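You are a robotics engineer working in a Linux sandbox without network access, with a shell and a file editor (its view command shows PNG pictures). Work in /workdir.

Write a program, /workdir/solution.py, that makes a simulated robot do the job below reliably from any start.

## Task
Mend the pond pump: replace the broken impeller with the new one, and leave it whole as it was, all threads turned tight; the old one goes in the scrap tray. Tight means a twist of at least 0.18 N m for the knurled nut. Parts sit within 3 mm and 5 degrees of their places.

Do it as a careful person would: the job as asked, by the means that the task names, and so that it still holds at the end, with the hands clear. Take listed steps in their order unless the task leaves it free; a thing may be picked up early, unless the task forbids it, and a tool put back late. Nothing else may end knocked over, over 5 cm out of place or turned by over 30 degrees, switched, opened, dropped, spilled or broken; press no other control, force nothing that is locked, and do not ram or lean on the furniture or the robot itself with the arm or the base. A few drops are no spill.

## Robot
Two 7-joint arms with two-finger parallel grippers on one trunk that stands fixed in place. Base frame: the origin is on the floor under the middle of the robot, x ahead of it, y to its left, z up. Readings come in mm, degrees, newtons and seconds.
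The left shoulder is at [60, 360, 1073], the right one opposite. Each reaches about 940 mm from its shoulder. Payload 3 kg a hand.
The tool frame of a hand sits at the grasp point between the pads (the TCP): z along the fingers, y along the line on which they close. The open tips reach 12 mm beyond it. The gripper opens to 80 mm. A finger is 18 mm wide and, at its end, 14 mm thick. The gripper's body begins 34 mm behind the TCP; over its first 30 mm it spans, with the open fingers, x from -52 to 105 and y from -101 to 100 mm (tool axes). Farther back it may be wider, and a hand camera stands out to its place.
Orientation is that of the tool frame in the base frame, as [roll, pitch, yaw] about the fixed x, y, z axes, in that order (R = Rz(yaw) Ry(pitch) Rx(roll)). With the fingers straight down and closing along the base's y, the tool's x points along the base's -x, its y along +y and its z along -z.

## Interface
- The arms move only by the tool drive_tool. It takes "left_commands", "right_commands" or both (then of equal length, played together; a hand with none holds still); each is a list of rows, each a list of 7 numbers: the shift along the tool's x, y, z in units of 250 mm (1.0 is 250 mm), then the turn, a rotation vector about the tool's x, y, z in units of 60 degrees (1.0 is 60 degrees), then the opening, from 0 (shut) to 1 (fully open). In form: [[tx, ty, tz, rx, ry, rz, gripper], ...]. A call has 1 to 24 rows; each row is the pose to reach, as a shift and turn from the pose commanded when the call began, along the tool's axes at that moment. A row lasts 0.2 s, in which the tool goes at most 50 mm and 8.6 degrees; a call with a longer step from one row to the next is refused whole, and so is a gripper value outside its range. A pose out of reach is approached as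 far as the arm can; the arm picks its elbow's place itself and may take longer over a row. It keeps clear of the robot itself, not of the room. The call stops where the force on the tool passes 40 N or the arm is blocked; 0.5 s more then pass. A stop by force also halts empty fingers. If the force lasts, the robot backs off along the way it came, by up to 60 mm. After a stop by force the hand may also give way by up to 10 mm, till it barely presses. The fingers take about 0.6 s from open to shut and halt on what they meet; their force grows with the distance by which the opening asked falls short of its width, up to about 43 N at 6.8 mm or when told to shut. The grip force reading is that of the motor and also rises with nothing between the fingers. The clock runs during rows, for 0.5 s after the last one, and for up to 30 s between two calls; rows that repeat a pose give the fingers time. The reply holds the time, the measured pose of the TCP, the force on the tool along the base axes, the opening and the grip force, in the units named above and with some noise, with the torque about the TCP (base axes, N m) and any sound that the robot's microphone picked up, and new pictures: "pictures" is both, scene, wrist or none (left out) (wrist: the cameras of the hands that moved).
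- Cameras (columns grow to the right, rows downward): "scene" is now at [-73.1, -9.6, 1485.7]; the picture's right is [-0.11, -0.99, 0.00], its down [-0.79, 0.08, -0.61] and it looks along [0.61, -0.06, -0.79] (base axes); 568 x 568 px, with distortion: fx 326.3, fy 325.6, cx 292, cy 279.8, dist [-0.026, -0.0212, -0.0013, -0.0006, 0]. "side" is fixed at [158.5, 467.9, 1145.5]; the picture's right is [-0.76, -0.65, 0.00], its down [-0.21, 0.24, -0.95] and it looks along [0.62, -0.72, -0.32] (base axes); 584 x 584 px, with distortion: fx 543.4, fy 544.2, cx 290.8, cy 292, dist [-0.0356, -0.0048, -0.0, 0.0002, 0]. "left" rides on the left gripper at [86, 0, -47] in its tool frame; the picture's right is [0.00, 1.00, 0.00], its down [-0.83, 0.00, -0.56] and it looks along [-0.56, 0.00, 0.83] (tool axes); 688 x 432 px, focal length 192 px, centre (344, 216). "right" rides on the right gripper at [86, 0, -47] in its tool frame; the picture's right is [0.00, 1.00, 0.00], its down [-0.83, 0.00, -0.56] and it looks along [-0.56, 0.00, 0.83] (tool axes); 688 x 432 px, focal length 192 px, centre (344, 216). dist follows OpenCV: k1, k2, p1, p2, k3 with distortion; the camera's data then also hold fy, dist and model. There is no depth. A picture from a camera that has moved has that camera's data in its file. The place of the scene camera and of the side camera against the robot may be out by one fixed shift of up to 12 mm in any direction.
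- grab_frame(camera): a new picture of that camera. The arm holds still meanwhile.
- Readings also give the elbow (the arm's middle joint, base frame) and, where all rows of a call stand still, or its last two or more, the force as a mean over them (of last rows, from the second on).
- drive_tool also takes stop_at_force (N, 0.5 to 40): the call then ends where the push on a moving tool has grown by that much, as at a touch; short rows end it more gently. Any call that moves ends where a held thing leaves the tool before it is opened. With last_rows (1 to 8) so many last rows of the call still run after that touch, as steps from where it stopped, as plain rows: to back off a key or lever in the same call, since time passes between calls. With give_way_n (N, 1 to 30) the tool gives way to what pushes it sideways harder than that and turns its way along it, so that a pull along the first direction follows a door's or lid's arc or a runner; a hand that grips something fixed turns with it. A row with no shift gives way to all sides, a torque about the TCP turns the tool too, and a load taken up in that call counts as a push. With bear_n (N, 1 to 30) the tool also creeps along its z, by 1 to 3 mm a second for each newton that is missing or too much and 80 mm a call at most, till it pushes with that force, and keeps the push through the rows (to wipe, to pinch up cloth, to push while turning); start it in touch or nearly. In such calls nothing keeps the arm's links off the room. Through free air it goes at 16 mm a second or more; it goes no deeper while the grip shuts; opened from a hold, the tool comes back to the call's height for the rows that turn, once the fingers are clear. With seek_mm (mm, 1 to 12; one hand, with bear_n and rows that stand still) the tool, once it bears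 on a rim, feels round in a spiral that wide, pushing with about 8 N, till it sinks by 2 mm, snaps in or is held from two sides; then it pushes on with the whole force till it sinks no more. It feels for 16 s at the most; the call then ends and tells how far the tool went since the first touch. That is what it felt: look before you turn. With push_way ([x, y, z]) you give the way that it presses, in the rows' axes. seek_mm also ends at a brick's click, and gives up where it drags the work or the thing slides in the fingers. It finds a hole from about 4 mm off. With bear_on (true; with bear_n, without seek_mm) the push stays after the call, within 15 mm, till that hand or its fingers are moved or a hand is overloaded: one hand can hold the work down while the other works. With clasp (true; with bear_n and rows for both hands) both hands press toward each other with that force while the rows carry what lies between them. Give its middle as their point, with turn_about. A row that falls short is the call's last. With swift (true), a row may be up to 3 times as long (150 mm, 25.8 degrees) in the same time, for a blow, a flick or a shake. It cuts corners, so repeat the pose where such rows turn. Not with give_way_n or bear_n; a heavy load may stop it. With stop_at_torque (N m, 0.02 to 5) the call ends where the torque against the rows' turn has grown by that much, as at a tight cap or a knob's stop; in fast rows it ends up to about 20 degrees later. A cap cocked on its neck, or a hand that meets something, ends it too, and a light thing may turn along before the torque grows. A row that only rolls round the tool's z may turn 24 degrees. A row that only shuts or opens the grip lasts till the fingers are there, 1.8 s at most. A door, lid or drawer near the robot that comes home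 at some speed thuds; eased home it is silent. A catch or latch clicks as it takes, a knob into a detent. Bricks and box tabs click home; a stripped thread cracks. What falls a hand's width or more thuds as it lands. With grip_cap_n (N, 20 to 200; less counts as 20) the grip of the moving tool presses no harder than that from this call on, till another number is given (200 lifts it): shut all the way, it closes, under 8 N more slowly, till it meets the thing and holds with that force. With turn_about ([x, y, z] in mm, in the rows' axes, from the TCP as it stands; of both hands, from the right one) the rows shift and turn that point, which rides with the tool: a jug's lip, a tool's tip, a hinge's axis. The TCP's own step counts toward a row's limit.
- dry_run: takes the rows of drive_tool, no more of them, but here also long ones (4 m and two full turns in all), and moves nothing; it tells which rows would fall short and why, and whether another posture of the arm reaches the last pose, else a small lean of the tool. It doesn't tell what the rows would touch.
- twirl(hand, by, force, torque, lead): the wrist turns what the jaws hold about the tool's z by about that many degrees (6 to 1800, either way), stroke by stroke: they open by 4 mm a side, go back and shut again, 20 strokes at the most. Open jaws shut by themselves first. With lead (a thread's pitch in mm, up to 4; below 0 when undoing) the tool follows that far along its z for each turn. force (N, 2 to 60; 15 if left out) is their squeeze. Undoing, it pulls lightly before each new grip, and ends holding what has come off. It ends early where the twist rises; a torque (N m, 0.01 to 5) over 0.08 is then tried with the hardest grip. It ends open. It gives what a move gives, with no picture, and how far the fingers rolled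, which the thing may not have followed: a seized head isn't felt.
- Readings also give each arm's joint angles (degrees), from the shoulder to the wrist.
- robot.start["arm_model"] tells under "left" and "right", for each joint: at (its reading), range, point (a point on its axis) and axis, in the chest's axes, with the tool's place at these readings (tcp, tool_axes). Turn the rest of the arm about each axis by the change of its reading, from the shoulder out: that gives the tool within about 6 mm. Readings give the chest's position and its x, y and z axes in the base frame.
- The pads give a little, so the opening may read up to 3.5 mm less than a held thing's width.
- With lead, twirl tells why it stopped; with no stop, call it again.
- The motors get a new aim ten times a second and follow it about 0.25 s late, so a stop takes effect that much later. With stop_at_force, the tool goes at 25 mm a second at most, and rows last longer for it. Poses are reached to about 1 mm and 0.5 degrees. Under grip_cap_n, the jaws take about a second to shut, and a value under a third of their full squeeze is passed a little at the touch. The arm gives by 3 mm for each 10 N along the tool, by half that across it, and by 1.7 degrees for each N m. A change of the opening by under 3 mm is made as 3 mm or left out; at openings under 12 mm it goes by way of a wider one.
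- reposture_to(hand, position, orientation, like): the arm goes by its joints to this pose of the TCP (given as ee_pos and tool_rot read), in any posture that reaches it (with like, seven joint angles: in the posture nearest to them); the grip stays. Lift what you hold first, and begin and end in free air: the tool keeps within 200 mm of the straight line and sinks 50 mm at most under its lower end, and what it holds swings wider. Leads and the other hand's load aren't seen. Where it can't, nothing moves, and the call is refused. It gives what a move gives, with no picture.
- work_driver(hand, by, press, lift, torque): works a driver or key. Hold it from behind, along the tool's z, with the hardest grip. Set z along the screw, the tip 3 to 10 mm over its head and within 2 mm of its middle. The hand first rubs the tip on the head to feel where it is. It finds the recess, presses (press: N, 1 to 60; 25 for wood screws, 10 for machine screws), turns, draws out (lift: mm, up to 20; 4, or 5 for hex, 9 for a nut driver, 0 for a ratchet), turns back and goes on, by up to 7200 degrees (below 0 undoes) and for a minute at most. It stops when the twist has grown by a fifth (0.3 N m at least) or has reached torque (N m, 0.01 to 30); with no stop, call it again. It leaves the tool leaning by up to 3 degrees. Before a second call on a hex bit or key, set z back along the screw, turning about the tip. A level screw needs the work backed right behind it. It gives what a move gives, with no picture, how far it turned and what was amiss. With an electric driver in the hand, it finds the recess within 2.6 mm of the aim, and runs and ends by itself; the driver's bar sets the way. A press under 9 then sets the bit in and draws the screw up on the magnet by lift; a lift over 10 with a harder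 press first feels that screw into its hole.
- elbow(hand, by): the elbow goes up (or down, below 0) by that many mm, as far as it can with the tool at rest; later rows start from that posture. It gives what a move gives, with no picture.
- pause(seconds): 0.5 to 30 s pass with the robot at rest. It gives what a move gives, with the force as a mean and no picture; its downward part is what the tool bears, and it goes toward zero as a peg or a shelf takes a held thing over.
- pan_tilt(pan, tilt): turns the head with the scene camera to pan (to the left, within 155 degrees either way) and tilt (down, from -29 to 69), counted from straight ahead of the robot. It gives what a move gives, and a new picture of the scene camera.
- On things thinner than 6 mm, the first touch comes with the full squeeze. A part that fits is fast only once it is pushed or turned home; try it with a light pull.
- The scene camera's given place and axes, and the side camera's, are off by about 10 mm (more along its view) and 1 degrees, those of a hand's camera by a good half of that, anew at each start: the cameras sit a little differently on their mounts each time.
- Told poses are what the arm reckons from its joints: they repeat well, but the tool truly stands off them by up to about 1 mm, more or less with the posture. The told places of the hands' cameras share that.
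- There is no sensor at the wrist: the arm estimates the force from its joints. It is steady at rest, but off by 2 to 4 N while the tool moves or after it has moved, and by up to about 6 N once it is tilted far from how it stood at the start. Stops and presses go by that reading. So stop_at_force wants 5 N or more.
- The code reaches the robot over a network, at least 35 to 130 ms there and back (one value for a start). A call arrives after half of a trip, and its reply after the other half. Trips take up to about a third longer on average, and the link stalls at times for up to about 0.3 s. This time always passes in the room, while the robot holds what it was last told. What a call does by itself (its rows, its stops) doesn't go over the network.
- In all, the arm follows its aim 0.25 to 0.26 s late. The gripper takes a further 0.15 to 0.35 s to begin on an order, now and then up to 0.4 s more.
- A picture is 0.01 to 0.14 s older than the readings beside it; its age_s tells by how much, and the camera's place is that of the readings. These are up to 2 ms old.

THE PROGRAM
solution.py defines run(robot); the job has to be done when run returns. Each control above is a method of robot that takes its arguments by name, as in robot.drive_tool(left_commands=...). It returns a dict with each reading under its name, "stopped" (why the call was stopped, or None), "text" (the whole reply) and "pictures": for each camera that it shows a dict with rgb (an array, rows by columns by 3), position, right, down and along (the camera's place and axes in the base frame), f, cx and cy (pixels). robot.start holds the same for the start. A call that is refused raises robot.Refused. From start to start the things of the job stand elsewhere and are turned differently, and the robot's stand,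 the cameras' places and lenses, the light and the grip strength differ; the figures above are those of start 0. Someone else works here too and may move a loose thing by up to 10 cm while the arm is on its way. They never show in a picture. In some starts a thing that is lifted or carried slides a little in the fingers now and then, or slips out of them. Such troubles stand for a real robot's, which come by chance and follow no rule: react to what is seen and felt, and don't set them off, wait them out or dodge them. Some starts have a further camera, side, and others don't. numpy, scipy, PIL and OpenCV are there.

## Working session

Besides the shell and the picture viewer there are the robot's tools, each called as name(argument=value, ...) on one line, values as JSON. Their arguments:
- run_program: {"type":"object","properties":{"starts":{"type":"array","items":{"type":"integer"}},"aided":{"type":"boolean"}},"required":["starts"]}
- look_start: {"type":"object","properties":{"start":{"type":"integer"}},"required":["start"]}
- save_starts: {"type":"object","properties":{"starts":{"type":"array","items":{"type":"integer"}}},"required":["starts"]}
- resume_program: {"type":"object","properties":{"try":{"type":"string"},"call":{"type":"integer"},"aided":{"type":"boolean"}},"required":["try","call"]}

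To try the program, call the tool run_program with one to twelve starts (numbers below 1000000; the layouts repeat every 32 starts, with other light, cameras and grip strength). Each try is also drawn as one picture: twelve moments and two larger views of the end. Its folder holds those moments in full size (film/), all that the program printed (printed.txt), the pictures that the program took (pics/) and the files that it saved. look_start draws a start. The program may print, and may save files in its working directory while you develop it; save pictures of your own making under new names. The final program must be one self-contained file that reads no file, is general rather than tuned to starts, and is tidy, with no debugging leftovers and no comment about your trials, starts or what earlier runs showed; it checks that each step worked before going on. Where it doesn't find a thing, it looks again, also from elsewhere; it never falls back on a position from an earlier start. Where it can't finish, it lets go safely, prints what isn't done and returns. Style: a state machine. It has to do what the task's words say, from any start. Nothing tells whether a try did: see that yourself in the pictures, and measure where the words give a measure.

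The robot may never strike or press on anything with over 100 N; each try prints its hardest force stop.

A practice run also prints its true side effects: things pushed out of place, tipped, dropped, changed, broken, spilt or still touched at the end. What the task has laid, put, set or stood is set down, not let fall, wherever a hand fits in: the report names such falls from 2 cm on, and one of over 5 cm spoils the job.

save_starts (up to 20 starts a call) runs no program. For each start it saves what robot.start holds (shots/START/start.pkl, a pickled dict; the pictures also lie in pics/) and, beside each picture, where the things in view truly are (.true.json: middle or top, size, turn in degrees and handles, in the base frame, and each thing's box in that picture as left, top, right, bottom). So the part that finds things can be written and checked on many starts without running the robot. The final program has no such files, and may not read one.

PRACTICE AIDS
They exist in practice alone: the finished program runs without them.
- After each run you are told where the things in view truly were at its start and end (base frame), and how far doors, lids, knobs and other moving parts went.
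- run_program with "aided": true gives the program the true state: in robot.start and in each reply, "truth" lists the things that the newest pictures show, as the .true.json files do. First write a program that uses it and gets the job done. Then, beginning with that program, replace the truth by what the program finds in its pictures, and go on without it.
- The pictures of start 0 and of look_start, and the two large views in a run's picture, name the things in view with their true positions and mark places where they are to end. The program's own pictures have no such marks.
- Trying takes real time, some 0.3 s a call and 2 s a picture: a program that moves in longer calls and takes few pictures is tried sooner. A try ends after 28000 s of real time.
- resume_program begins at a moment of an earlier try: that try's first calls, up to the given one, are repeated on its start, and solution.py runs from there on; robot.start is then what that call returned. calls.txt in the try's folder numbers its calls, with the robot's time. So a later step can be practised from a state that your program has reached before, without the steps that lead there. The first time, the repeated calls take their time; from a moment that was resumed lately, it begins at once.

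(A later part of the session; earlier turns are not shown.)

```bash
cd /workdir && cat src/a_motion.py src/b_vision.py
```

```text
"""Mend the pond pump: open it, swap the impeller, and close it tight again.

Lengths are in mm, angles in degrees, forces in N, all in the robot's base frame.
"""
from dataclasses import dataclass, replace
from enum import Enum
from functools import partial
from itertools import product

import cv2
import numpy as np
from scipy import ndimage
from scipy.spatial.transform import Rotation

TABLE = 740.0            # height of the table top
DECK = TABLE + 70.0      # top face of the pump housing
CLUTTER = TABLE + 32.0   # top of what else lies on the table
STUD_CIRCLE = 51.0
STUD_TOP = TABLE + 87.0
THREAD = 6.1             # turns of a nut on its stud, of 1 mm each
FINGER_TIP = 12.0        # beyond the TCP
SOFT_GRIP, HARD_GRIP = 20, 200
ALL_ROUND = (-165, -45, 75)   # turns of the hand for looking at a thing from three sides
UP = np.array([0.0, 0.0, 1.0])


class Setback(Exception):
    """A step did not work; it is worth another try."""


# ---------------------------------------------------------------- geometry

def norm(v):
    return np.linalg.norm(v, axis=-1)


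def cos_sin(angle):
    return np.cos(np.radians(angle)), np.sin(np.radians(angle))


def heading(angle):
    return np.stack(cos_sin(angle), -1)


def bearing(v):
    return np.degrees(np.arctan2(v[..., 1], v[..., 0]))


def wrap(angle, period=360.0):
    return (angle + period / 2) % period - period / 2


def joined(vectors, *numbers):
    """Vectors with numbers added at their ends; both may be arrays of such."""
    columns = np.moveaxis(np.asarray(vectors, float), -1, 0)
    return np.stack(np.broadcast_arrays(*columns, *numbers), -1)


def axis_of(stance):
    """A stance is x, y, z, a bearing, and the tilt of an upright axis toward that bearing.

    For a part, the point is the middle of its underside. For a hand it is the TCP, the
    axis runs up along the fingers, and the bearing, its yaw, points away from its camera.
    """
    cos, sin = cos_sin(stance[..., 4])
    return joined(heading(stance[..., 3]) * sin[..., None], cos)


def tool_axes(pose):
    return Rotation.from_euler('ZY', pose[..., 3:5] + (0, 180), degrees=True)


def raised(pose, by):
    return pose + (0, 0, by, 0, 0)


def drawn_back(pose, by):
    return pose + by * joined(axis_of(pose), 0, 0)


def tip_depth(lean):
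    cos, sin = cos_sin(lean)
    return FINGER_TIP * cos + 9 * abs(sin)


def line(start, goal, step=40.0):
    """The rows from one pose to another, within the drive's limits."""
    way = goal - start
    only_spins = norm(way[:2]) < 1e-6 and abs(way[2]) < 1 and start[4] == goal[4] == 0
    rows = np.ceil(max(norm(way[:3]) / step, norm(way[3:]) / (24 if only_spins else 8)) - 1e-6)
    return list(np.linspace(start, goal, int(rows) + 1)[1:])


# ---------------------------------------------------------------- moving

class Arm:
    """Drives one arm by poses in the base frame."""

    REACH = 698.0   # from shoulder to wrist, nearly stretched

    def __init__(self, robot, side):
        self.robot, self.side, self.reply = robot, side, robot.start
        self.sign = 1 if side == 'left' else -1
        self.shoulder = np.array([60.0, 360.0 * self.sign, 1073.0])
        self.ready, self.resting = self.ahead(570, 20, TABLE + 250), self.ahead(320, 3, TABLE + 320)
        self.opening = 80.0
        self.mount = None        # the hand camera's offset from its told place
        self.aim = np.zeros(5)   # the pose last commanded
        self.take_stock()

    def reading(self, name):
        return np.array(self.reply[f'{self.side}_{name}'], float)

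    @property
    def axes(self):
        return Rotation.from_euler('xyz', self.reading('tool_rot'), degrees=True)

    @property
    def pose(self):
        place = self.reading('ee_pos')
        yaw, lean, _ = (self.axes * tool_axes(np.zeros(5))).as_euler('ZYX', degrees=True)
        return joined(place, self.unwound(place[:2], yaw), lean)

    @property
    def gap(self):
        return float(self.reading('finger_gap'))

    @property
    def push(self):
        return self.reading('contact_force')[2]

    @property
    def twist(self):
        return self.reading('wrist_torque')[2]

    @property
    def contorted(self):
        return abs(self.reading('joint angles')[[0, 2, 4]]).max() > 105

    def heard(self, sound):
        return any(text.startswith('heard') and sound in text for text in self.reply['text'].splitlines())

    def ahead(self, distance, inward, z, lean=0.0):
        """A pose in the plane of the arm, which is turned inward by some angle."""
        yaw = -inward * self.sign
        return joined(self.shoulder[:2] + distance * heading(yaw), z, yaw, lean)

    def outward(self, xy):
        return bearing(xy - self.shoulder[:2])

    def yaw_range(self, xy):
        middle = self.outward(xy) - 45 * self.sign
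        return middle - 144, middle + 144

    def unwound(self, xy, yaw):
        """The same yaw, as near to the middle of the wrist's range as full turns bring it."""
        middle = np.mean(self.yaw_range(xy))
        return middle + wrap(yaw - middle)

    def slack(self, pose):
        """How much farther the arm could stretch at a pose."""
        axis = axis_of(pose)
        way = pose[..., :3] + 207 * axis - self.shoulder
        return self.REACH - np.hypot((way * axis).sum(-1), norm(np.cross(way, axis)) - 88)

    def reaches(self, pose):
        """Whether the arm is long enough for a pose, and its wrist bends back far enough."""
        way = pose[..., :2] - self.shoulder[:2]
        lean_back = -pose[..., 4] * cos_sin(pose[..., 3] - bearing(way))[0]
        return (self.slack(pose) >= 0) & (lean_back <= 0.08 * norm(way) - 12)

    def drawn_in(self, pose, slack=-5.0):
        """A pose, shifted toward the shoulder if that is needed to leave the arm some slack."""
        for _ in range(3):
            lack = np.minimum(self.slack(pose) - slack, 0)
            pose = pose + lack[..., None] * joined(heading(self.outward(pose[..., :2])), 0, 0, 0)
        return pose

    def nearest_to(self, xy, z):
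        """The place next to xy that the upright hand gets to, well clear of the other arm."""
        xy = np.array([max(xy[0], 450), self.sign * max(self.sign * xy[1], -300)])
        return self.drawn_in(joined(xy, z, 0, 0), 0)[:2]

    def call(self, control, **arguments):
        self.reply = getattr(self.robot, control)(**arguments)
        return self.reply['stopped'] or ('out of reach' if 'out of reach' in self.reply['text'] else None)

    def take_stock(self):
        """Go on from the measured pose, as the robot does after a stop."""
        self.aim, self.aim_axes = self.pose, self.axes

    def play(self, path, picture=False, **options):
        """Go through poses, one a row. Returns why the arm stopped early, if it did."""
        if (self.aim_axes.inv() * tool_axes(self.aim)).magnitude() > 1e-4:
            path = [self.aim] + path
        while path:
            back, rows = self.aim_axes.inv(), []
            for pose in path[:24]:
                spin = self.aim[3] - pose[3]
                if pose[4] == self.aim[4] == 0:
                    turn = spin * UP
                elif abs(spin) < 150:
                    turn = (back * tool_axes(pose)).as_rotvec(degrees=True)
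                else:
                    break
                shift = back.apply(pose[:3] - self.aim[:3])
                rows.append(np.r_[shift / 250, turn / 60, self.opening / 80].tolist())
            goal, path = path[len(rows) - 1], path[len(rows):]
            if picture and not path:
                options['pictures'] = 'wrist'
            stopped = self.call('drive_tool', **{f'{self.side}_commands': rows}, **options)
            if not stopped:
                self.aim, self.aim_axes = goal.copy(), tool_axes(goal)
                continue
            if "row's line" in self.reply['text'] and np.allclose(np.delete(goal - self.aim, 2), 0):
                self.aim = raised(self.aim, self.pose[2] - self.aim[2])
            else:
                self.take_stock()
            return stopped
        return None

    def go(self, goal, step=40.0, wait=0, **options):
        """Go straight to a pose, by at most `step` a row, and stay there for `wait` rows."""
        return self.play(line(self.aim, goal, step) + [goal] * wait, **options)

    def rise(self, by, **options):
        return self.go(raised(self.aim, by), **options)

    def creep(self, goal):
        """Go slowly to a pose, stopping at a touch that a second try feels too."""
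        return self.go(goal, step=5, stop_at_force=10) and self.go(goal, step=5, stop_at_force=10)

    def jaws(self, opening, squeeze=HARD_GRIP):
        self.opening = opening
        self.play([self.aim], grip_cap_n=squeeze)

    def feel_down(self, z, slack):
        """Sink gently to a touch, expected within `slack` of z. Returns how far over z it came."""
        for _ in range(3):
            before = self.pose[2]
            stopped = self.rise(z - slack - 4 - self.aim[2], step=2, stop_at_force=7)
            if not stopped or self.pose[2] < z + slack or self.pose[2] > before - 0.7 or 'left the' in stopped:
                break
        return self.pose[2] - z

    def reckon(self):
        """In free air and at rest: draw the reckoned aim toward the measured pose."""
        error = self.pose - self.aim
        self.aim = self.aim + error * (1, 1, 1, 1, 0) * (1.0 if norm(error) > 2.5 else 0.3)
        self.aim_axes = tool_axes(self.aim)

    def unwind(self, pose):
        """Go to a pose high in the air by the joints, into the plain posture with the elbow on top."""
        like = [float(-self.sign * self.outward(pose[:2])), 10.0, 0.0, 110.0, 0.0, 55.0, 0.0]
        try:
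            stopped = self.call('reposture_to', hand=self.side, position=pose[:3].tolist(), like=like,
                                orientation=tool_axes(pose).as_euler('xyz', degrees=True).tolist())
            self.take_stock()
        except self.robot.Refused:
            stopped = self.go(pose)
        if stopped:
            raise Setback(f'the {self.side} arm is blocked')


# ---------------------------------------------------------------- seeing

SCATTER = np.random.default_rng(0).normal(size=(120, 5))
TUMBLE = np.random.default_rng(0).uniform(size=(6000, 5))


def blur(image, sigma):
    return cv2.GaussianBlur(image, (0, 0), sigma)


def sample(image, pixels):
    """An image's values at pixels of any array shape; zero outside it."""
    flat = pixels.reshape(-1, 2).astype(np.float32)
    block = np.resize(flat, (len(flat) // 1024 + 1, 1024, 2))
    values = cv2.remap(image, block, None, cv2.INTER_LINEAR)
    return values.reshape(block.size // 2, -1)[:len(flat)].reshape(pixels.shape[:-1] + image.shape[2:])


class View:
    """A hand camera's picture, with the camera's place, its edges and its colours."""

    FINGER_TIPS = np.array([0.0, 31.0, 92.0])   # in the camera's told axes

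    def __init__(self, picture, mount=None):
        self.focal = picture['f']
        self.centre = np.array([picture['cx'], picture['cy']]) - 0.5
        self.told_place = np.array(picture['position'], float)
        axes = np.stack([picture['right'], picture['down'], picture['along']], 1)
        self.told_axes = Rotation.from_matrix(axes)
        self.remount(np.zeros(6) if mount is None else mount)

        rgb = blur(np.asarray(picture['rgb'], np.float32), 0.8)
        low, high = np.percentile(rgb.min(2), (75, 92))
        self.rgb = rgb / rgb[(rgb.min(2) >= low) & (rgb.min(2) <= high)].mean(0)
        self.down, self.right = np.gradient(np.sqrt(self.rgb + 0.15), axis=(0, 1))
        xx, yy, xy = [(a * b).mean(2) for a, b in
                      ((self.right, self.right), (self.down, self.down), (self.right, self.down))]
        self.grain = 2.5 * np.sqrt(np.percentile(xx + yy, 35))
        self.busy = np.sqrt(blur(xx + yy, 1.5))
        strength = self.busy ** 2 + self.grain ** 2
        # edges by their doubled angle, whichever side is the darker, and by their signed slope
        self.edges = np.dstack([(xx - yy) / strength, 2 * xy / strength,
                                self.right.mean(2) / np.sqrt(strength), self.down.mean(2) / np.sqrt(strength)])
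        self.soft_edges = blur(self.edges, 1.3)

    def remount(self, mount):
        """Allow for the camera's shift and turn on its mount."""
        self.place = self.told_place + self.told_axes.apply(mount[:3])
        self.axes = (self.told_axes * Rotation.from_rotvec(mount[3:], degrees=True)).as_matrix()
        self.last_row = self.pixel(self.told_place + self.told_axes.apply(self.FINGER_TIPS))[1]

    def pixel(self, points):
        local = (points - self.place) @ self.axes
        return local[..., :2] / np.maximum(local[..., 2:], 1.0) * self.focal + self.centre

    def ground(self, pixels, z):
        """Where the rays through pixels meet the level z."""
        ray = joined((pixels - self.centre) / self.focal, 1.0) @ self.axes.T
        return self.place[:2] + ray[..., :2] * (z - self.place[2]) / np.minimum(ray[..., 2:], -1e-3)

    def tinted(self, tint):
        """Mask of the pixels that have a named look."""
        red, green, blue = colours = np.moveaxis(blur(self.rgb, 1.0) + 0.04, 2, 0)
        darkest, brightest = colours.min(0), colours.max(0)
        return {'green': (green > 1.25 * red) & (green > 1.15 * blue),
                'blue': (blue > 1.7 * red) & (blue > 1.45 * green),
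                'red': (red > 1.9 * green) & (red > 1.9 * blue),
                'brown': (red > 1.25 * blue) & (red < 2.1 * green) & (red > green) & (blue < 0.55),
                'bare': (self.busy < 0.03) & (darkest > 0.4) & (brightest < 1.4 * darkest),
                'dark': (np.maximum(red, green) < 0.4),
                'glinting': (ndimage.maximum_filter(self.busy, 9) > 0.025) & (blur(blue, 3) > 0.14)}[tint]


@dataclass(frozen=True)
class Ring:
    """A circular edge of a figure."""
    radius: float
    height: float
    samples: int
    darker: int = 0    # 1 if it is darker inside than outside
    skip: float = 0.0  # the angle to either side of its near point where it is unclear


class Figure:
    """How a round thing looks, and the means to find it in pictures.

    Its stance is x, y, z of the middle of its underside, the bearing that
    its axis tilts toward, and that tilt.
    """

    def __init__(self, tint, anchor, drums, rings, rests=(0,), ribs=0):
        self.tint, self.anchor = tint, anchor   # its colour at this height on its axis
        self.drums = drums                      # radius, bottom, top, samples on each flank
        self.rests = rests                      # tilts at which it can lie on a level top
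        points = []                             # radius, bearing, height, darker inside, flank
        for ring in rings:
            angles = np.linspace(ring.skip, 360 - ring.skip, 2 * ring.samples + 1)[1::2]
            points += [(ring.radius, angle, ring.height, ring.darker, 0) for angle in angles]
< truncated lines 363-398 >
        seen = (pixels > 2).all(-1) & (pixels < (2 * view.centre[0] - 2, view.last_row)).all(-1)
        seen &= (self.flank == 0) | (eye_out > self.radius + 1.3 * abs(eye_up) * self.rib)
        x, y = self.radius * cos, self.radius * sin
        nearest = (self.radius ** 2 - x * eye_out) / ((eye_out - x) ** 2 + y ** 2 + 1e-9)
        for radius, bottom, top, _ in self.drums:
            ends = [np.clip((z - self.height) / (eye_up - self.height + 1e-6), 0, 1)
                    for z in (bottom + 0.01, top - 0.01)]
            share = np.clip(nearest, np.minimum(*ends), np.maximum(*ends))
            passes = np.hypot(x + share * (eye_out - x), y - share * y)
            seen &= (ends[0] == ends[1]) | (passes > radius - 1e-4)
        return pixels, normals, seen

    def score(self, view, stance, soft=False):
        """How well the picture's edges follow its outline: about 1 at best, 0 by chance."""
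        pixels, normals, seen = self.outline(view, stance)
        edges = sample(view.soft_edges if soft else view.edges, pixels)
        x, y = np.moveaxis(normals, -1, 0)
        either = edges[..., 0] * (x * x - y * y) + edges[..., 1] * 2 * x * y
        signed = edges[..., 2] * x + edges[..., 3] * y
        votes = np.where(self.darker, self.darker * signed, either).clip(-1, 1)
        return (votes * seen).sum(-1) / np.maximum(seen.sum(-1), 0.45 * np.sum(~self.rib))

    def match(self, view, stance, span):
        """The picture's edge points near its outline, with their normals scaled by trust."""
        pixels, normals, seen = self.outline(view, stance)
        steps = np.arange(-span, span + 0.1, 0.25)
        trail = pixels[:, None] + normals[:, None] * steps[:, None]
        slope = (sample(view.right, trail) * normals[:, None, :1]
                 + sample(view.down, trail) * normals[:, None, 1:])
        slope = np.where(self.darker[:, None], self.darker[:, None] * slope.mean(2), norm(slope) / 3 ** 0.5)
        slope = ndimage.gaussian_filter1d(slope, 2, axis=1, mode='nearest')
        peaks = slope[:, 1:-1] * (slope[:, 1:-1] > np.maximum(slope[:, :-2], slope[:, 2:]))
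        best = (peaks * np.exp(-(steps[1:-1] / span) ** 2)).argmax(1)
        rows = np.arange(len(pixels))
        trust = (seen & ~self.rib) * np.clip(peaks[rows, best] / (2 * view.grain), 0, 1)
        return trail[rows, best + 1], normals * trust[:, None]

    def misfits(self, views, stance, matches):
        return np.concatenate([((self.outline(view, stance)[0] - found) * normals).sum(-1)
                               for view, (found, normals) in zip(views, matches)])

    def refine(self, views, stance, leeway):
        """Fit a stance to the edges in views; `leeway` tells how far each of its numbers may be off."""
        leeway, change = np.array(leeway, float), np.zeros(5)
        for spread, soft in ((0.6, True), (0.35, True), (0.2, False), (0.12, False)):
            trials = change + spread * SCATTER * (leeway > 0)
            scores = sum(self.score(view, stance + trials * leeway, soft) for view in views)
            change = trials[np.argsort(scores)[-3:]].mean(0)
        for span in (2.0, 1.75):
            matches = [self.match(view, stance + change * leeway, span) for view in views]
            change = solve(lambda c: self.misfits(views, stance + c * leeway, matches), change)
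        return stance + change * leeway

    def find(self, view, near, within, floors, tilts=(0,), odds=None, leeway=(3, 3, 0, 15, 0)):
        """Stances on any of some levels that fit the picture, each with its score, the best first.

        `odds` tells, for places of its middle and of an eye, how likely it is to be seen there.
        """
        pixels = 2.0 * np.argwhere(view.tinted(self.tint)[:int(view.last_row):2, ::2])[:, ::-1]
        stances, scores, found = [], [], []
        for floor, tilt in product(floors, tilts):
            z = floor + self.rest_height(tilt) + self.anchor * cos_sin(tilt)[0]
            middles = joined(view.ground(pixels, z), z)
            middles = middles[norm(middles[:, :2] - near) < within]
            weights = odds(middles, view.place) if odds else np.ones(len(middles))
            batches = np.array_split(np.flatnonzero(weights), len(middles) // 1000 + 1)
            for turn, batch in product(range(0, 360, 20 if tilt % 180 else 360), batches):
                stances.append(self.about(middles[batch], turn, tilt))
                scores.append(self.score(view, stances[-1], soft=True) * weights[batch] ** 2)
        stances, scores = np.concatenate(stances), np.concatenate(scores)
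        while len(found) < 6 and scores.max(initial=0) > 0.15:
            stance = stances[scores.argmax()]
            alike = norm(stances[:, :3] - stance[:3]) + 15 * norm(axis_of(stances) - axis_of(stance)) < 9
            scores[alike | (scores < 0.5 * scores.max())] = 0
            scores[norm(self.middle(stances) - self.middle(stance)) < 20] *= 0.92   # give other places their turn
            stance = self.refine([view], stance, leeway)
            found.append((float(self.score(view, stance)), stance))
        return best_first(found)

    def find_roughly(self, view, near, within, z):
        """Like find, for a camera whose place on its mount is not known yet."""
        return self.find(view, near, within, z + np.arange(-32, 33, 8), leeway=(4, 4, 4, 0, 0))

    def hunt(self, views, near, within, floors, odds):
        """Like find, but in several views, also between the levels, and lying or leaning in any way."""
        def fit_best(trials, weight):
            stance = trials[sum(self.score(view, trials, soft=True) for view in views).argmax()]
            stance = self.refine(views, stance, (2, 2, 2, 8, 8 if stance[4] % 180 else 0))
            scores = sorted(self.score(view, stance) for view in views)
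            inside = self.middle(stance) - 6 * UP
            return weight * odds(inside, inside) * np.mean(scores + scores[1:]), stance   # the worst view counts half

        found, middles = [], []
        for view in views:
            for _, stance in self.find(view, near, within, floors, self.rests, odds):
                ray = self.middle(stance) - view.place
                rises = np.arange(TABLE, DECK + 45, 1.5) + self.rest_height(stance[4]) - stance[2]
                found.append(fit_best(stance + rises[:, None] * joined(ray / ray[2], 0, 0), 1))
        for _, stance in best_first(found):
            if all(norm(self.middle(stance) - other) > 5 for other in middles):
                middles.append(self.middle(stance))
        for middle in middles[:3]:
            turns, tilts = (TUMBLE[:, 3:] * (360, self.rests[-1])).T
            found.append(fit_best(self.about(middle + 9 * (TUMBLE[:, :3] - 0.5), turns, tilts), 0.95))
        return best_first(found)


def best_first(found):
    return sorted((entry for entry in found if entry[0] > 0), key=lambda entry: -entry[0])


def solve(misfits, guess, rounds=2):
    """Robust least squares for numbers scaled so that their likely size is 1."""
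    unit = np.eye(len(guess))
    for _ in range(rounds):
        base = misfits(guess)
        slopes = np.stack([misfits(guess + 0.01 * step) - base for step in unit], 1) / 0.01
        change = 0 * guess
        for _ in range(8):
            rest = base + slopes @ change
            scale = max(0.7, 1.5 * abs(rest).sum() / (np.count_nonzero(rest) + 1))
            weighted = slopes.T / (1 + (rest / scale) ** 2)
            change = -np.linalg.solve(weighted @ slopes + 0.5 * unit, weighted @ base + 0.5 * guess)
        guess = guess + change
    return guess


def find_turn(views, middle, features):
    """The bearing of three features (figure, height) on the stud circle, and their mean score."""
    turns = np.arange(0, 360, 0.2)
    scores = np.mean([figure.score(view, joined(middle + STUD_CIRCLE * heading(turns + 120 * k), z, 0, 0))
                      for view in views for k, (figure, z) in enumerate(features)], 0)
    scores = ndimage.gaussian_filter1d(scores, 2.5, mode='wrap')
    return turns[scores.argmax()], scores.max()


def find_mount(figure, sightings, stance, doubt):
    """A camera's shift and turn on its mount, from views of one upright thing and its stance in each.

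    The thing truly has the given stance, give or take `doubt` sideways.
    """
    views, stances = zip(*sightings)
    start = np.r_[np.zeros(6), stance]
    leeway, change = np.array([5, 5, 8, 0.6, 0.6, 0.6, doubt, doubt, 0, 0, 0]), np.zeros(11)

    def misfits(change):
        numbers = start + change * leeway
        for view in views:
            view.remount(numbers[:6])
        return figure.misfits(views, numbers[6:], matches)

    for _ in range(3):
        matches = [figure.match(view, seen, 2.5) for view, seen in zip(views, stances)]
        change = solve(misfits, change, rounds=5)
        misfits(change)
        stances = [(start + change * leeway)[6:]] * len(views)
    if np.mean([figure.score(view, stances[0]) for view in views]) < 0.5:
        raise Setback('the views of the pump do not agree')
    return (change * leeway)[:6], stances[0]


class TableMap:
    """Where the table top is, and where it is bare."""

    CELL = 4.0
    GRID = np.stack(np.meshgrid(np.arange(250, 1100, CELL), np.arange(-900, 1000, CELL)), -1)

    def __init__(self, view, pump):
        patches, _ = ndimage.label(self.from_above(view, 'bare', TABLE))
        nearby = patches[(norm(self.GRID - pump) < 220) & (patches > 0)]
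        if len(nearby) < 1500:
            raise Setback('the table is not to be seen')
        bare = (patches == np.bincount(nearby).argmax()).astype(np.uint8)
        top = cv2.fillConvexPoly(np.zeros_like(bare), cv2.convexHull(cv2.findNonZero(bare)), 1)
        self.room = self.CELL * ndimage.distance_transform_edt(bare)
        self.inland = self.CELL * ndimage.distance_transform_edt(top)

    def add(self, view):
        """Take in the wide bare patches that a further view shows close by."""
        close = norm(self.GRID - view.place[:2]) < 1.5 * (view.place[2] - TABLE)
        patches, _ = ndimage.label(self.from_above(view, 'bare', TABLE) & close & (self.inland > 0))
        wide = (patches > 0) & (np.bincount(patches.ravel())[patches] > 1000)
        self.room = self.CELL * ndimage.distance_transform_edt(wide | (self.room > 0))

    def from_above(self, view, tint, z):
        mask = view.tinted(tint)[:int(view.last_row)].astype(np.float32)
        return sample(mask, view.pixel(joined(self.GRID, z))) > 0.5

    def at(self, layer, xy):
        return sample(layer, (xy - self.GRID[0, 0]) / self.CELL)

    def find_tray(self, view):
        """The middle of the red tray, or None."""
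        red = ndimage.binary_closing(self.from_above(view, 'red', TABLE + 18) & (self.inland > 10), iterations=2)
        outlines, _ = cv2.findContours(red.astype(np.uint8), cv2.RETR_EXTERNAL, cv2.CHAIN_APPROX_NONE)
        for outline in sorted(outlines, key=cv2.contourArea, reverse=True):
            middle, sides, _ = cv2.minAreaRect(outline)
            inside = cv2.fillConvexPoly(np.zeros(red.shape, np.uint8), cv2.convexHull(outline), 1)
            if 90 < min(sides) * self.CELL and max(sides) * self.CELL < 210 and red[inside > 0].mean() > 0.5:
                return self.GRID[0, 0] + self.CELL * np.array(middle)
        return None


# ---------------------------------------------------------------- the parts

CAGE_LOOK = Figure('green', 55, [(68.7, 0, 50.5, 4), (15.8, 50.5, 74, 3)],
                   [Ring(68.7, 50.5, 70, skip=60), Ring(15.6, 74, 16)], rests=(0, 15, 35))
COVER_LOOK = Figure('dark', 32, [(63.7, 0, 5.7, 0), (15, 5.7, 32, 3)],
                    [Ring(63.7, 5.7, 60), Ring(15, 32, 16), Ring(10.6, 32, 30, darker=1)], rests=(0, 15, 35))
HOUSING_LOOK = Figure('dark', 70, [(64.1, 0, 69.7, 0)],
                      [Ring(64.1, 69.7, 60), Ring(32.5, 70.4, 50), Ring(28.5, 70.4, 20)])
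NUT_LOOK = Figure('glinting', 12, [(7, 0, 7, 2), (12.5, 7, 16.6, 4)],
                  [Ring(12.5, 16.6, 28), Ring(12.5, 7, 16), Ring(7, 0, 12), Ring(7, 7, 12),
                   Ring(3, 17, 16, darker=1), Ring(3, 0, 12, darker=1)], rests=(0, 47, 90, 180), ribs=12)
NEW_LOOK, OLD_LOOK = (Figure(tint, 55, [(10, 0, 35, 8), (23, 35, 37, 0), (7, 37, 67, 8)],
                             [Ring(10, 0, 16), Ring(23, 37, 36), Ring(7, 67, 16)], rests=(0, 70, 125))
                      for tint in ('blue', 'brown'))
STUD_LOOK = Figure('glinting', 8, [(3, 0, 10.4, 6)], [Ring(2.5, 11, 12), Ring(3.5, 0, 12)])
HOLE_LOOK = Figure('dark', 0, [], [Ring(3.7, 0, 16, darker=1)])


@dataclass(frozen=True)
class Shape:
    """Measures for handling a round part; heights count from its underside."""
    radius: float
    height: float
    grip: float      # height of the TCP in a grip from above
    hold: float      # height of the point to take it by when it lies over
    width: float     # finger gap in a grip
    opening: float   # finger gap for coming and going
    seat: float      # where its underside lies in the whole pump
    lead_in: float   # how far over its seat it first can touch
    tipping: tuple   # the tilts beyond which it falls on its side, and on its head
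    span: float = 0  # finger gap that takes it in however it lies, if there is one

    def trouble(self, tilt):
        """The cost of letting it go at a tilt."""
        return 4 * tilt + 300 * np.searchsorted(self.tipping, tilt)


CAGE = Shape(70, 75, 71, 68, 31, 56, TABLE + 62, 42, (40,))
COVER = Shape(64, 32, 24, 24, 29, 44, DECK, 21, (40,))
NUT = Shape(13, 17, 18, 12, 25, 33, DECK + 6, 11, (25, 108), 37)
IMPELLER = Shape(23, 68, 64, 62, 13, 34, TABLE + 22, 48, (9,), 80)


@dataclass(eq=False)
class Part:
    """What is known of one part."""
    name: str
    shape: Shape
    figure: Figure
    where: str = 'pump'        # pump, table, hand, tray or lost
    stance: np.ndarray = None
    spot: np.ndarray = None    # the place on the table that is kept free for it

    def __post_init__(self):
        self.stance = np.array([0, 0, self.shape.seat, 0, 0], float)

    def moved_to(self, stance):
        """Take on a measured stance; a nearly plumb axis counts as plumb."""
        axis = axis_of(stance)
        tilt = np.degrees(np.arccos(axis[2]))
        plumb = 180.0 * round(tilt / 180)
        self.stance = joined(stance[:3], bearing(axis), tilt if abs(tilt - plumb) > 6 else plumb)

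    @property
    def xy(self):
        return self.figure.middle(self.stance)[:2]

    @property
    def floor(self):
        return self.stance[2] - self.figure.rest_height(self.stance[4])

    def bulk(self, stance):
        """Upright cylinders (x, y, radius, top) that enclose it at a stance."""
        cos, sin = np.abs(cos_sin(stance[4]))
        for radius, bottom, top, _ in self.figure.drums:
            x, y, z = stance[:3] + (bottom + top) / 2 * axis_of(stance)
            half = (top - bottom) / 2
            yield x, y, np.hypot(radius, half * sin) + 1, z + half * cos + radius * sin + 1
```

```bash
cd /workdir && sed -n 1,480p src/c_job.py
```

```text
# ---------------------------------------------------------------- planning

@dataclass
class Move:
    """One way to take a part from where it is to another place."""
    cost: float
    arm: Arm = None
    grip: np.ndarray = None     # the hand's pose for taking it
    opening: float = None
    rough: bool = False         # a lying part is pinched anyhow, just to shift it
    leave: np.ndarray = None    # the hand's pose for leaving it
    stance: np.ndarray = None   # the part's stance then

    def __lt__(self, other):
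        return self.cost < other.cost


def hand_points(poses, opening):
    """Points on the gripper's fingers, body, camera and wrist at each pose."""
    half, across = opening / 2, np.linspace(-101, 101, 13)
    finger = [(half, FINGER_TIP), (half + 14, FINGER_TIP), (half + 16, -4), (half + 28, -21)]
    fingers = [(x, side * y, z) for x in (-9, 9) for side in (-1, 1) for y, z in finger]
    body = [*product((-22, 0, 22), across, [-34]), *product((-32, 32), across[::2], (-70, -105))]
    outline = [(-52, -82), (-52, -40), (52, -70), (72, -52), (93, -43), (106, -60)]
    fittings = [(x, y, z) for y in (-17, 17) for x, z in outline]
    wrist = product((-55, 55), (-45, 0, 45), (-150, -200))
    return poses[:, None, :3] + np.array([*fingers, *body, *fittings, *wrist]) @ tool_axes(poses).inv().as_matrix()


class Scene:
    """What stands where, and the choice of places and grips among it."""

    def __init__(self):
        self.cage = Part('strainer cage', CAGE, CAGE_LOOK)
        self.cover = Part('pump cover', COVER, COVER_LOOK)
        self.nuts = [Part('knurled nut', NUT, NUT_LOOK) for _ in range(3)]
        self.old = Part('broken impeller', IMPELLER, OLD_LOOK)
        self.new = Part('new impeller', IMPELLER, NEW_LOOK, 'lost')
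        self.parts = [self.cage, self.cover, *self.nuts, self.old, self.new]
        self.table = self.tray = None
        self.pump = self.home = self.bench = None   # where the pump is, belongs and is worked on
        self.stud_turn, self.home_turn = 0.0, None
        self.fitter = None                          # the arm that works on the pump
        self.bumps = []                             # things felt but not seen
        self.bad_poses = []                         # poses of the hand that did not work

    def seat_of(self, part):
        """A part's stance in the whole pump."""
        xy = self.pump
        if part.shape is NUT:
            xy = xy + STUD_CIRCLE * heading(self.stud_turn + 120 * self.nuts.index(part))
        return joined(xy, part.shape.seat, self.stud_turn, 0)

    def move_pump(self, xy):
        self.pump = xy
        for part in self.parts:
            if part.where == 'pump':
                part.stance = raised(self.seat_of(part), part.stance[2] - part.shape.seat)

    def pump_look(self):
        """The figure that the pump shows from above, and the height of its underside."""
        for part in (self.cage, self.cover):
            if part.where == 'pump':
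                return part.figure, part.stance[2]
        return HOUSING_LOOK, TABLE

    def pump_track(self):
        return np.vstack([self.pump, np.linspace(self.home, self.bench, 4)])

    def in_the_way(self, part):
        return norm(self.pump_track() - part.xy).min() < 95 + part.shape.radius

    def things(self, but=None, planned=False):
        """What stands on the table (or is planned to), as upright cylinders.

        Each is x, y, radius, top, and whether it is solid or only has something somewhere in it.
        """
        solid = [(*self.seat_of(nut)[:2], 4, STUD_TOP) for nut in self.nuts]
        vague = self.bumps + ([] if self.tray is None else [(*self.tray, 80, CLUTTER)])
        for xy in self.pump_track() if planned else [self.pump]:
            solid += [(*xy, 70, DECK - 7), (*xy, 65, DECK + 25 * planned)]
            vague += [(*xy, 100, DECK - 15)]
        for part in self.parts:
            if part is not but and part.where in ('pump', 'table', 'tray'):
                solid += part.bulk(part.stance)
            if part is not but and planned and part.spot is not None:
                in_passing = part.shape is IMPELLER   # it needs its place, but only for a moment
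                solid += part.bulk(joined(part.spot, TABLE - part.shape.height * in_passing, 0, 0))
        return np.vstack([joined(solid, 1), joined(vague, 0)])

    def odds(self, part, points, eye):
        """How likely the middle of a lost part is to be seen at points.

        It does not float, it is not in or behind a known thing, and it is likeliest where the table was bare.
        """
        things, xy, z = self.things(), points[..., :2], points[..., 2]
        below = norm(xy[..., None, :] - things[:, :2]) < things[:, 2] + part.shape.height
        highest = np.where(below, things[:, 3], TABLE).max(-1, initial=CLUTTER) + part.figure.anchor + 10
        possible = (self.table.at(self.table.inland, xy) > 0) & (z < highest)
        for twin in self.parts:
            if twin.figure is part.figure and twin.where != 'lost':
                possible = possible & (norm(xy - twin.xy) > 16)
        for share in np.linspace(0, 0.6, 16):
            at = (points + share * (eye - points))[..., None, :]
            depth = np.minimum(things[:, 2] - norm(at[..., :2] - things[:, :2]), things[:, 3] - at[..., 2])
            possible = possible & (depth * things[:, 4] < 4.5).all(-1)
        return possible * np.where((self.table.at(self.table.room, xy) > 8) & (z < TABLE + part.shape.height), 1.15, 1)

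    def effort(self, arm, poses, opening, things):
        """How awkward each pose of the open hand is; infinite if the hand cannot get there."""
        low, high = arm.yaw_range(poses[:, :2])
        wound, lean = abs(poses[:, 3] - (low + high) / 2), abs(poses[:, 4])
        effort = lean * (0.8 + lean / 200) + 0.15 * np.maximum(wound - 90, 0)
        for bad in self.bad_poses:
            effort += np.maximum(120 - norm((poses - bad) * (1, 1, 0, 2, 3)), 0)
        points = hand_points(poses, opening)
        possible = arm.reaches(poses) & (wound <= (high - low) / 2) & (points[..., 2].min(1) > TABLE + 0.5)
        effort[~possible] = np.inf
        points = points[possible]
        beside = norm(points[..., None, :2] - things[:, :2]) - things[:, 2]
        gaps = np.maximum(beside, 2 * (points[..., None, 2] - things[:, 3])).min(1)
        from_clutter = np.maximum(self.table.at(self.table.room, points[..., :2]), 2 * (points[..., 2] - CLUTTER))
        effort[possible] += 3 * np.clip(18 - joined(gaps, from_clutter.min(1)), 0, 30).sum(1)
        effort[possible] += np.where((gaps * things[:, 4] < -1.5).any(1), np.inf, 0)
        return effort

    def grips(self, part, stance, leans, rough=False):
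        """The poses that take a part at a stance; unless rough, the fingers close across its axis."""
        shape, (turn, tilt) = part.shape, stance[3:]
        aligned = tilt % 180 and not rough
        spacing = 180 if aligned else 30 if part is self.cover else 15
        attitudes = np.array(list(product(turn % spacing + np.arange(-360, 360, spacing), leans)))
        point = stance[:3] + (shape.height / 2 if rough else shape.hold if tilt else shape.grip) * axis_of(stance)
        poses = joined(point, *attitudes.T)
        lowest = stance[2] - part.figure.rest_height(tilt) + tip_depth(poses[:, 4]) + 1
        if aligned:
            return drawn_back(poses, np.maximum(lowest - point[2], 0)[:, None] / axis_of(poses)[:, 2:])
        poses = drawn_back(poses, 9 * rough)   # a rough grip is with the very tips
        poses[:, 2] = lowest if rough else np.maximum(point[2], lowest)
        return poses

    def plan(self, arm, part, goal, may_lean=True):
        """The handiest move of a part to a stance, or to as upright a stance there as can be had."""
        shape, tilt, best = part.shape, part.stance[4], Move(np.inf)
        leans = np.arange(-48, 61, 4) if tilt or may_lean else [0]
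        for rough in (False, True) if tilt and shape.span and goal[2] == TABLE else (False,):
            grips, opening = self.grips(part, part.stance, leans, rough), shape.span if rough else shape.opening
            costs = self.effort(arm, grips, opening, self.things(part)) + 0.03 * abs(grips[:, 3] - arm.aim[3])
            costs += rough * (100 + shape.trouble(tilt))
            for k in np.argsort(costs):
                if costs[k] < best.cost:
                    move = Move(costs[k], arm, grips[k], opening, rough)
                    best = min(best, self.plan_leave(part, move, goal, best.cost))
        return best

    def plan_leave(self, part, move, goal, limit=np.inf):
        """Complete a move, whose grip is chosen, in the handiest way that costs less than a limit."""
        shape, grip, (turn, tilt) = part.shape, move.grip, part.stance[3:]
        spins, tilts = np.arange(-180, 181, 30), {*np.arange(0, max(tilt - 40, 1), 4), tilt}
        if part is self.cover and goal[2] == DECK:
            spins = wrap(goal[3] - turn, 120) + (np.zeros(1) if part.where == 'pump' else np.arange(-240, 241, 120))
        if move.rough or part is self.old:
            tilts = {tilt}
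        spin, left = np.array(list(product(spins, tilts))).T
        side = np.sign(grip[4] - 10 if tilt == 180 else cos_sin(grip[3] - turn)[0])
        stances = joined(goal[:2], goal[2] + part.figure.rest_height(left),
                         spin + np.where(left < tilt, grip[3] + 90 * (1 - side), turn), left)
        stances[:, :2] -= part.shape.height / 2 * axis_of(stances)[:, :2]
        leaves = joined(np.zeros(3), grip[3] + spin, grip[4] - side * (tilt - left))
        foot = tool_axes(grip).inv().apply(part.stance[:3] - grip[:3])
        leaves[:, :3] = stances[:, :3] - tool_axes(leaves).apply(foot)
        costs = move.cost + (0.15 if shape.span else 0.4) * abs(spin) + shape.trouble(left) * (not move.rough)
        costs[(costs >= limit) | (leaves[:, 4] < -48) | (leaves[:, 4] > 60)] = np.inf
        worthy = costs < np.inf
        if worthy.any():
            costs[worthy] += self.effort(move.arm, leaves[worthy], move.opening, self.things(part))
        lying = (costs < limit) & (left > shape.tipping[0]) & (part is not self.old)
        if lying.any():   # it will have to be taken again
            again = joined(goal[:2], goal[2] + 17, self.fitter.unwound(goal[:2], stances[lying, 3]), 36)
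            costs[lying] += np.minimum(self.effort(self.fitter, again, shape.opening, self.things(part)), 200)
        k = costs.argmin()
        return replace(move, cost=costs[k], leave=leaves[k], stance=stances[k])

    def free_spots(self, part, also=None, toward=None, away=None):
        """Yield a part's stance at clear places in the fitter's reach, the best first. The last is kept for it.

        With `also`, that arm has to reach them too, on the part's way from or to `toward`.
        With `away`, they leave room for the hand round that place.
        """
        def effort_at(other, xy):
            poses = self.grips(other, joined(xy, TABLE, 0, 0), [0])
            return self.effort(self.fitter, poses, other.shape.opening, self.things(other, planned=True)).min()

        shape, table = part.shape, self.table
        spots = table.GRID[::2, ::2][table.room[::2, ::2] > max(shape.radius, 30)]
        poses = joined(spots, TABLE + shape.grip, 0, 0)
        things = self.things(part, planned=True)
        room = (norm(spots[:, None] - things[:, :2]) - things[:, 2]).min(1) - shape.radius
        bare, inland = table.at(table.room, spots), table.at(table.inland, spots)
        cost = norm(spots - (self.bench if part.spot is None else part.spot))
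        wanted = 120 if part.stance[4] else 40   # setting a part upright takes more room
        cost += 3 * np.maximum(wanted - room, 0) + 3 * np.maximum(wanted - bare, 0)
        cost += 12 * np.maximum(shape.radius + 12 - bare, 0)
        cost += 1.5 * np.maximum(130 - inland, 0) + 1.5 * np.maximum(60 - self.fitter.slack(poses), 0)
        if also:
            cost += 4 * np.maximum(20 - also.slack(poses), 0)
        if toward is not None:
            cost += 0.3 * norm(spots - toward)
        usable = (room > 12) & (inland > 35) & (self.fitter.slack(poses) > 10)
        if away is not None:
            usable &= norm(spots - away) > 150 + shape.radius
        others = [(p, p.xy if p.spot is None else p.spot) for p in self.parts
                  if p is not part and (p.where == 'table' or p.spot is not None)]
        part.spot = None
        others = [(p, xy, effort_at(p, xy)) for p, xy in others]
        for bearable, k in product((15, 90), np.argsort(cost)):
            part.spot = spots[k]
            if usable[k] and all(effort_at(p, xy) <= max(before, bearable) + 1
                                 for p, xy, before in [(part, part.spot, 0)] + others if norm(xy - part.spot) < 220):
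                usable &= norm(spots - part.spot) > 60
                yield joined(part.spot, TABLE, 0, 0)
        part.spot = None

    def free_spot(self, part, also=None, toward=None):
        stance = next(self.free_spots(part, also, toward), None)
        if stance is None:
            raise Setback(f'there is no free place for the {part.name}')
        return stance

    def plan_places(self, arms):
        """Choose where the pump is worked on and where its parts wait."""
        fitter, z = self.fitter, TABLE + IMPELLER.grip
        outward = heading(fitter.outward(self.pump))
        farthest_nut = joined(self.pump + STUD_CIRCLE * outward, NUT.seat + NUT.grip, 0, 0)
        short = 20 - fitter.slack(farthest_nut)
        self.bench = self.pump - (short if short > 8 else 0) * outward
        for part in self.parts:
            part.spot = None
        self.free_spot(self.cover)
        for part, far_end in ((self.old, self.tray), (self.new, self.new.xy)):
            there = joined(far_end, z, 0, 0)
            if fitter.slack(there) < 0:
                self.free_spot(part, max(arms, key=lambda arm: arm.slack(there)), far_end)
        for part in (*self.nuts, self.cage):
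            self.free_spot(part)

    def safe_levels(self, poses, opening, load=None, load_foot=None):
        """For each pose of the hand, the least height at which it and its load clear everything."""
        points, things = hand_points(poses, opening), self.things()
        margins = np.full(points.shape[1], 16.0)
        if load:
            underside = poses[:, :3] + tool_axes(poses).apply(load_foot) - (load.stance[2] - load.floor) * UP
            points = np.concatenate([points, underside[:, None]], 1)
            margins = np.r_[margins, 10 + load.shape.radius]
        near = norm(points[..., None, :2] - things[:, :2]) - things[:, 2] < margins[:, None]
        tops = np.where(near, things[:, 3], TABLE).max(-1)
        if self.table:
            unknown = (self.table.at(self.table.room, points[..., :2]) < margins - 8)
            tops = np.maximum(tops, CLUTTER * unknown)
        return poses[:, 2] + (tops + 10 - points[..., 2]).max(-1)


# ---------------------------------------------------------------- looking and handling

class Worker(Scene):
    """The skills that the job is made of."""

    PROVEN = 0.54   # the least score of a figure that may lie anywhere, in any way
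    SURE = 0.5      # the least score of one that stands about where it should
    LIKELY = 0.3    # a score that is worth a closer look

    def __init__(self, robot):
        super().__init__()
        self.robot = robot
        self.arms = [Arm(robot, 'left'), Arm(robot, 'right')]
        self.arm = None                # the arm now at work; the other rests
        self.held = self.move = None   # the part in the hand, and the move that it is on
        self.held_foot = np.zeros(3)   # the middle of the held part's underside, in tool axes

    # ---- getting about

    def use(self, arm):
        if arm is not self.arm:
            self.rest()
            self.arm = arm
            arm.unwind(arm.ready)
        elif arm.contorted:
            self.travel(arm.ready)
            arm.unwind(arm.ready)
        if arm.mount is None and arm is not self.fitter:
            self.calibrate(doubt=1)

    def rest(self):
        if self.arm:
            self.travel(self.arm.ready)
            self.arm.unwind(self.arm.resting)
            self.arm = None

    def travel(self, goal, picture=False):
        """Rise, cross over and sink to a pose, at the end by feel where it is tight.

        A load is kept as low as it can be.
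        """
        def levels_along(poses):
            return self.safe_levels(poses, max(arm.opening, arm.gap), self.held, self.held_foot)

        arm = self.arm
        shortfall = levels_along(goal[None])[0] - goal[2]
        tight = shortfall > 3
        above = raised(goal, shortfall * tight)
        stations = [arm.aim, above]
        if norm(np.delete(goal - arm.aim, 2)) > 9:
            steps = len(line(arm.aim, raised(goal, arm.aim[2] - goal[2]), 25))
            track = arm.drawn_in(np.linspace(arm.aim, goal, steps + 1))
            levels = levels_along(track)
            if self.held:
                levels = ndimage.maximum_filter1d(levels, 3) + (25 if abs(goal[4] - arm.aim[4]) > 2 else 0)
                track[:, 2] = np.minimum(np.maximum.accumulate(levels), np.maximum.accumulate(levels[::-1])[::-1])
                stations[1:1] = track
            else:
                stations[1:1] = self.empty_way(goal, max(levels.max() + 8, TABLE + 105))
        path = [arm.drawn_in(row) for a, b in zip(stations, stations[1:]) for row in line(a, b)]
        if tight:
            stopped = arm.play(path + [above]) or arm.creep(goal) or arm.play([goal] * 2, picture)
        else:
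            stopped = arm.play(path + [goal] * (1 + picture), picture)
        self.check_hold()
        if stopped or norm(arm.pose - goal) > 8:
            arm.take_stock()
            self.bad_poses.append(goal)
            raise Setback(f'the {arm.side} hand did not get through')

    def empty_way(self, goal, level):
        """Stations for the empty hand, which spins fastest upright and on the spot."""
        arm = self.arm
        first, last = (raised(pose, max(level - pose[2], 0)) for pose in (arm.aim, goal))
        if abs(goal[3] - first[3]) < 50:
            return [first, last]
        lows, highs = zip(arm.yaw_range(first[:2]), arm.yaw_range(goal[:2]))
        place = joined(arm.nearest_to(first[:2], first[2] + abs(first[4])), first[2] + abs(first[4]))
        yaw = np.clip(goal[3], max(lows) - 8, min(highs) + 8)
        return [first, joined(place, first[3], 0), joined(place, yaw, 0), last]

    # ---- looking

    def look(self, pose):
        arm = self.arm
        self.travel(pose, picture=True)
        arm.reckon()
        view = View(arm.reply['pictures'][arm.side], arm.mount)
        if self.table and arm.mount is not None:
            self.table.add(view)
        return view

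    def look_round(self, xy, z, turns=(0,)):
        """Views from over a place, or from as near as the arm gets, with the hand turned in some ways."""
        arm = self.arm
        arm.opening = 80.0
        xy = arm.nearest_to(xy, z)
        poses = joined(xy, z, np.sort(arm.outward(xy) + arm.sign * np.array(turns)), 0)
        poses[:, 2] = max(z, *self.safe_levels(poses, arm.opening) + 6)
        return [self.look(pose) for pose in (poses if arm.aim[3] < poses[:, 3].mean() else poses[::-1])]

    def calibrate(self, doubt):
        """Learn how the hand camera sits on its mount, by looking at the pump from all round."""
        arm, (figure, z) = self.arm, self.pump_look()
        station = arm.nearest_to(self.pump, DECK + 180)
        height = DECK + 112 + 0.35 * norm(station - self.pump)
        aside = 60 * heading(arm.outward(station) + 90)
        sightings = []
        for xy, rise, turns in ((station + aside, 50, [0]), (station - aside, 50, [0]), (station, 0, ALL_ROUND)):
            for view in self.look_round(xy, height + rise, turns):
                found = figure.find_roughly(view, self.pump, 65, z)
                if found and found[0][0] > self.SURE:
                    sightings.append((view, found[0][1]))
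        if len(sightings) < 3:
            raise Setback('the pump is not to be seen')
        arm.mount, stance = find_mount(figure, sightings, joined(self.pump, z, 0, 0), doubt)
        self.move_pump(stance[:2])

    def look_at_pump(self, turns=(0,)):
        """Measure the pump's middle and the bearing of its studs afresh."""
        self.use(self.fitter)
        figure, z = self.pump_look()
        close = DECK + (110 if figure is CAGE_LOOK else 75)
        for rise in (0, 0, 100, 0, 200, 0, 0):
            views = self.look_round(self.pump, close + rise, (0,) if rise else turns)
            found = figure.find(views[-1], self.pump, 40 + 1.5 * rise, [z])
            if not found or found[0][0] < self.SURE:
                continue
            middle = figure.refine(views, found[0][1], (1, 1, 0, 0, 0))[:2]
            settled = not rise and norm(middle - self.pump) < 15
            if settled and figure is not CAGE_LOOK:
                features = [(NUT_LOOK, nut.stance[2]) if nut.where == 'pump' else (STUD_LOOK, NUT.seat)
                            for nut in self.nuts]
                self.stud_turn += wrap(find_turn(views, middle, features)[0] - self.stud_turn, 120)
            self.move_pump(middle)
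            if settled:
                return
        raise Setback('the pump is not to be seen')

    def measure_pump(self):
        self.look_at_pump(ALL_ROUND)

    def look_at_tray(self):
        for height in (190, 300):
            tray = self.table.find_tray(self.look_round(self.tray, TABLE + height)[0])
            if tray is not None:
                self.tray = tray
                return
        raise Setback('the tray is not to be seen')

    def sight(self, part, view):
        """Confirm a part near its known stance, and take its exact place from the view."""
        if part.where == 'pump' and part.shape is IMPELLER:
            found = HOUSING_LOOK.find(view, self.pump, 20, [TABLE])
        elif part.stance[4] % 180:   # one view alone may mistake the way that it points
            stance = part.figure.refine([view], part.stance, (3, 3, 0, 10, 0))
            found = [(part.figure.score(view, stance), stance)]
        else:
            found = part.figure.find(view, part.xy, 20, [part.floor], [part.stance[4]])
        found = [stance for score, stance in found
                 if score > min(self.LIKELY + 0.02 * norm(stance[:2] - part.stance[:2]), self.SURE)]
        if not found:
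            self.bad_poses.append(self.arm.aim)
            expected = part.xy
            if part.where == 'pump':
                self.look_at_pump()
            if norm(part.xy - expected) < 5:
                part.where = 'lost'
            raise Setback(f'the {part.name} is not where it was')
        stance = found[0]
        if part is self.cover and part.where != 'pump' and not stance[4]:
            stance[3] = find_turn([view], stance[:2], [(HOLE_LOOK, stance[2] + 6)] * 3)[0]
        elif not stance[4] % 180:
            stance[3] = part.stance[3]
        part.stance = joined(stance[:2], part.stance[2], *stance[3:])
        if part.where == 'pump' and part.shape is not NUT:
            self.move_pump(part.xy)

    def scan(self, part, xy, z, within, turns):
        """Look round from over a place. Returns the stances that the part might have near it, with their scores."""
        there = joined(xy, DECK, 0, 0)
        self.use(max(self.arms, key=lambda arm: min(arm.slack(there), 0) + 110 * (arm is self.arm)))
        views = self.look_round(xy, z - 0.4 * min(self.arm.slack(there), 0), turns)
        return part.figure.hunt(views, xy, within, {TABLE, DECK, part.shape.seat}, partial(self.odds, part))

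    def examine(self, part, stance):
        """Look closely from all round at what may be a lost part. Returns whether it is that."""
        top = max(cylinder[3] for cylinder in part.bulk(stance))
        found = self.scan(part, part.figure.middle(stance)[:2], top + 65, 60, ALL_ROUND)
        if found and found[0][0] > self.PROVEN:
            self.note_stance(part, found[0][1])
        return part.where != 'lost'

    def locate(self, part):
        """Search for a lost part, ever wider round its last place."""
        things, examined = self.things(), []
        ground = things[norm(things[:, :2] - part.xy) < things[:, 2] + 70, 3].max(initial=TABLE)
        ring = [part.xy + distance * heading(angle) for distance in (200, 400) for angle in (90, 270, 180, 0)]
        places = [(part.xy, min(ground + part.shape.height, TABLE + 125) + 75, 180), (part.xy, TABLE + 240, 400)]
        places += [(xy, TABLE + 200, 300) for xy in ring if self.table.at(self.table.inland, xy) > 100]
        for place in places:
            for score, stance in self.scan(part, *place, (-50, 50))[:4]:
                xy = part.figure.middle(stance)[:2]
                if score > self.LIKELY and all(norm(xy - other) > 25 for other in examined):
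                    examined.append(xy)
                    if self.examine(part, stance):
                        return
        raise Setback(f'the {part.name} is not to be found')

    def note_stance(self, part, stance):
        """Take a found part as seated, in the tray or loose, by its stance."""
        part.moved_to(stance)
        part.where = 'table'
        seat = self.seat_of(part)
        if not part.stance[4] and norm(part.xy - seat[:2]) < 4 and abs(stance[2] - seat[2] - 2) < 7:
            part.where, part.spot = 'pump', None
```

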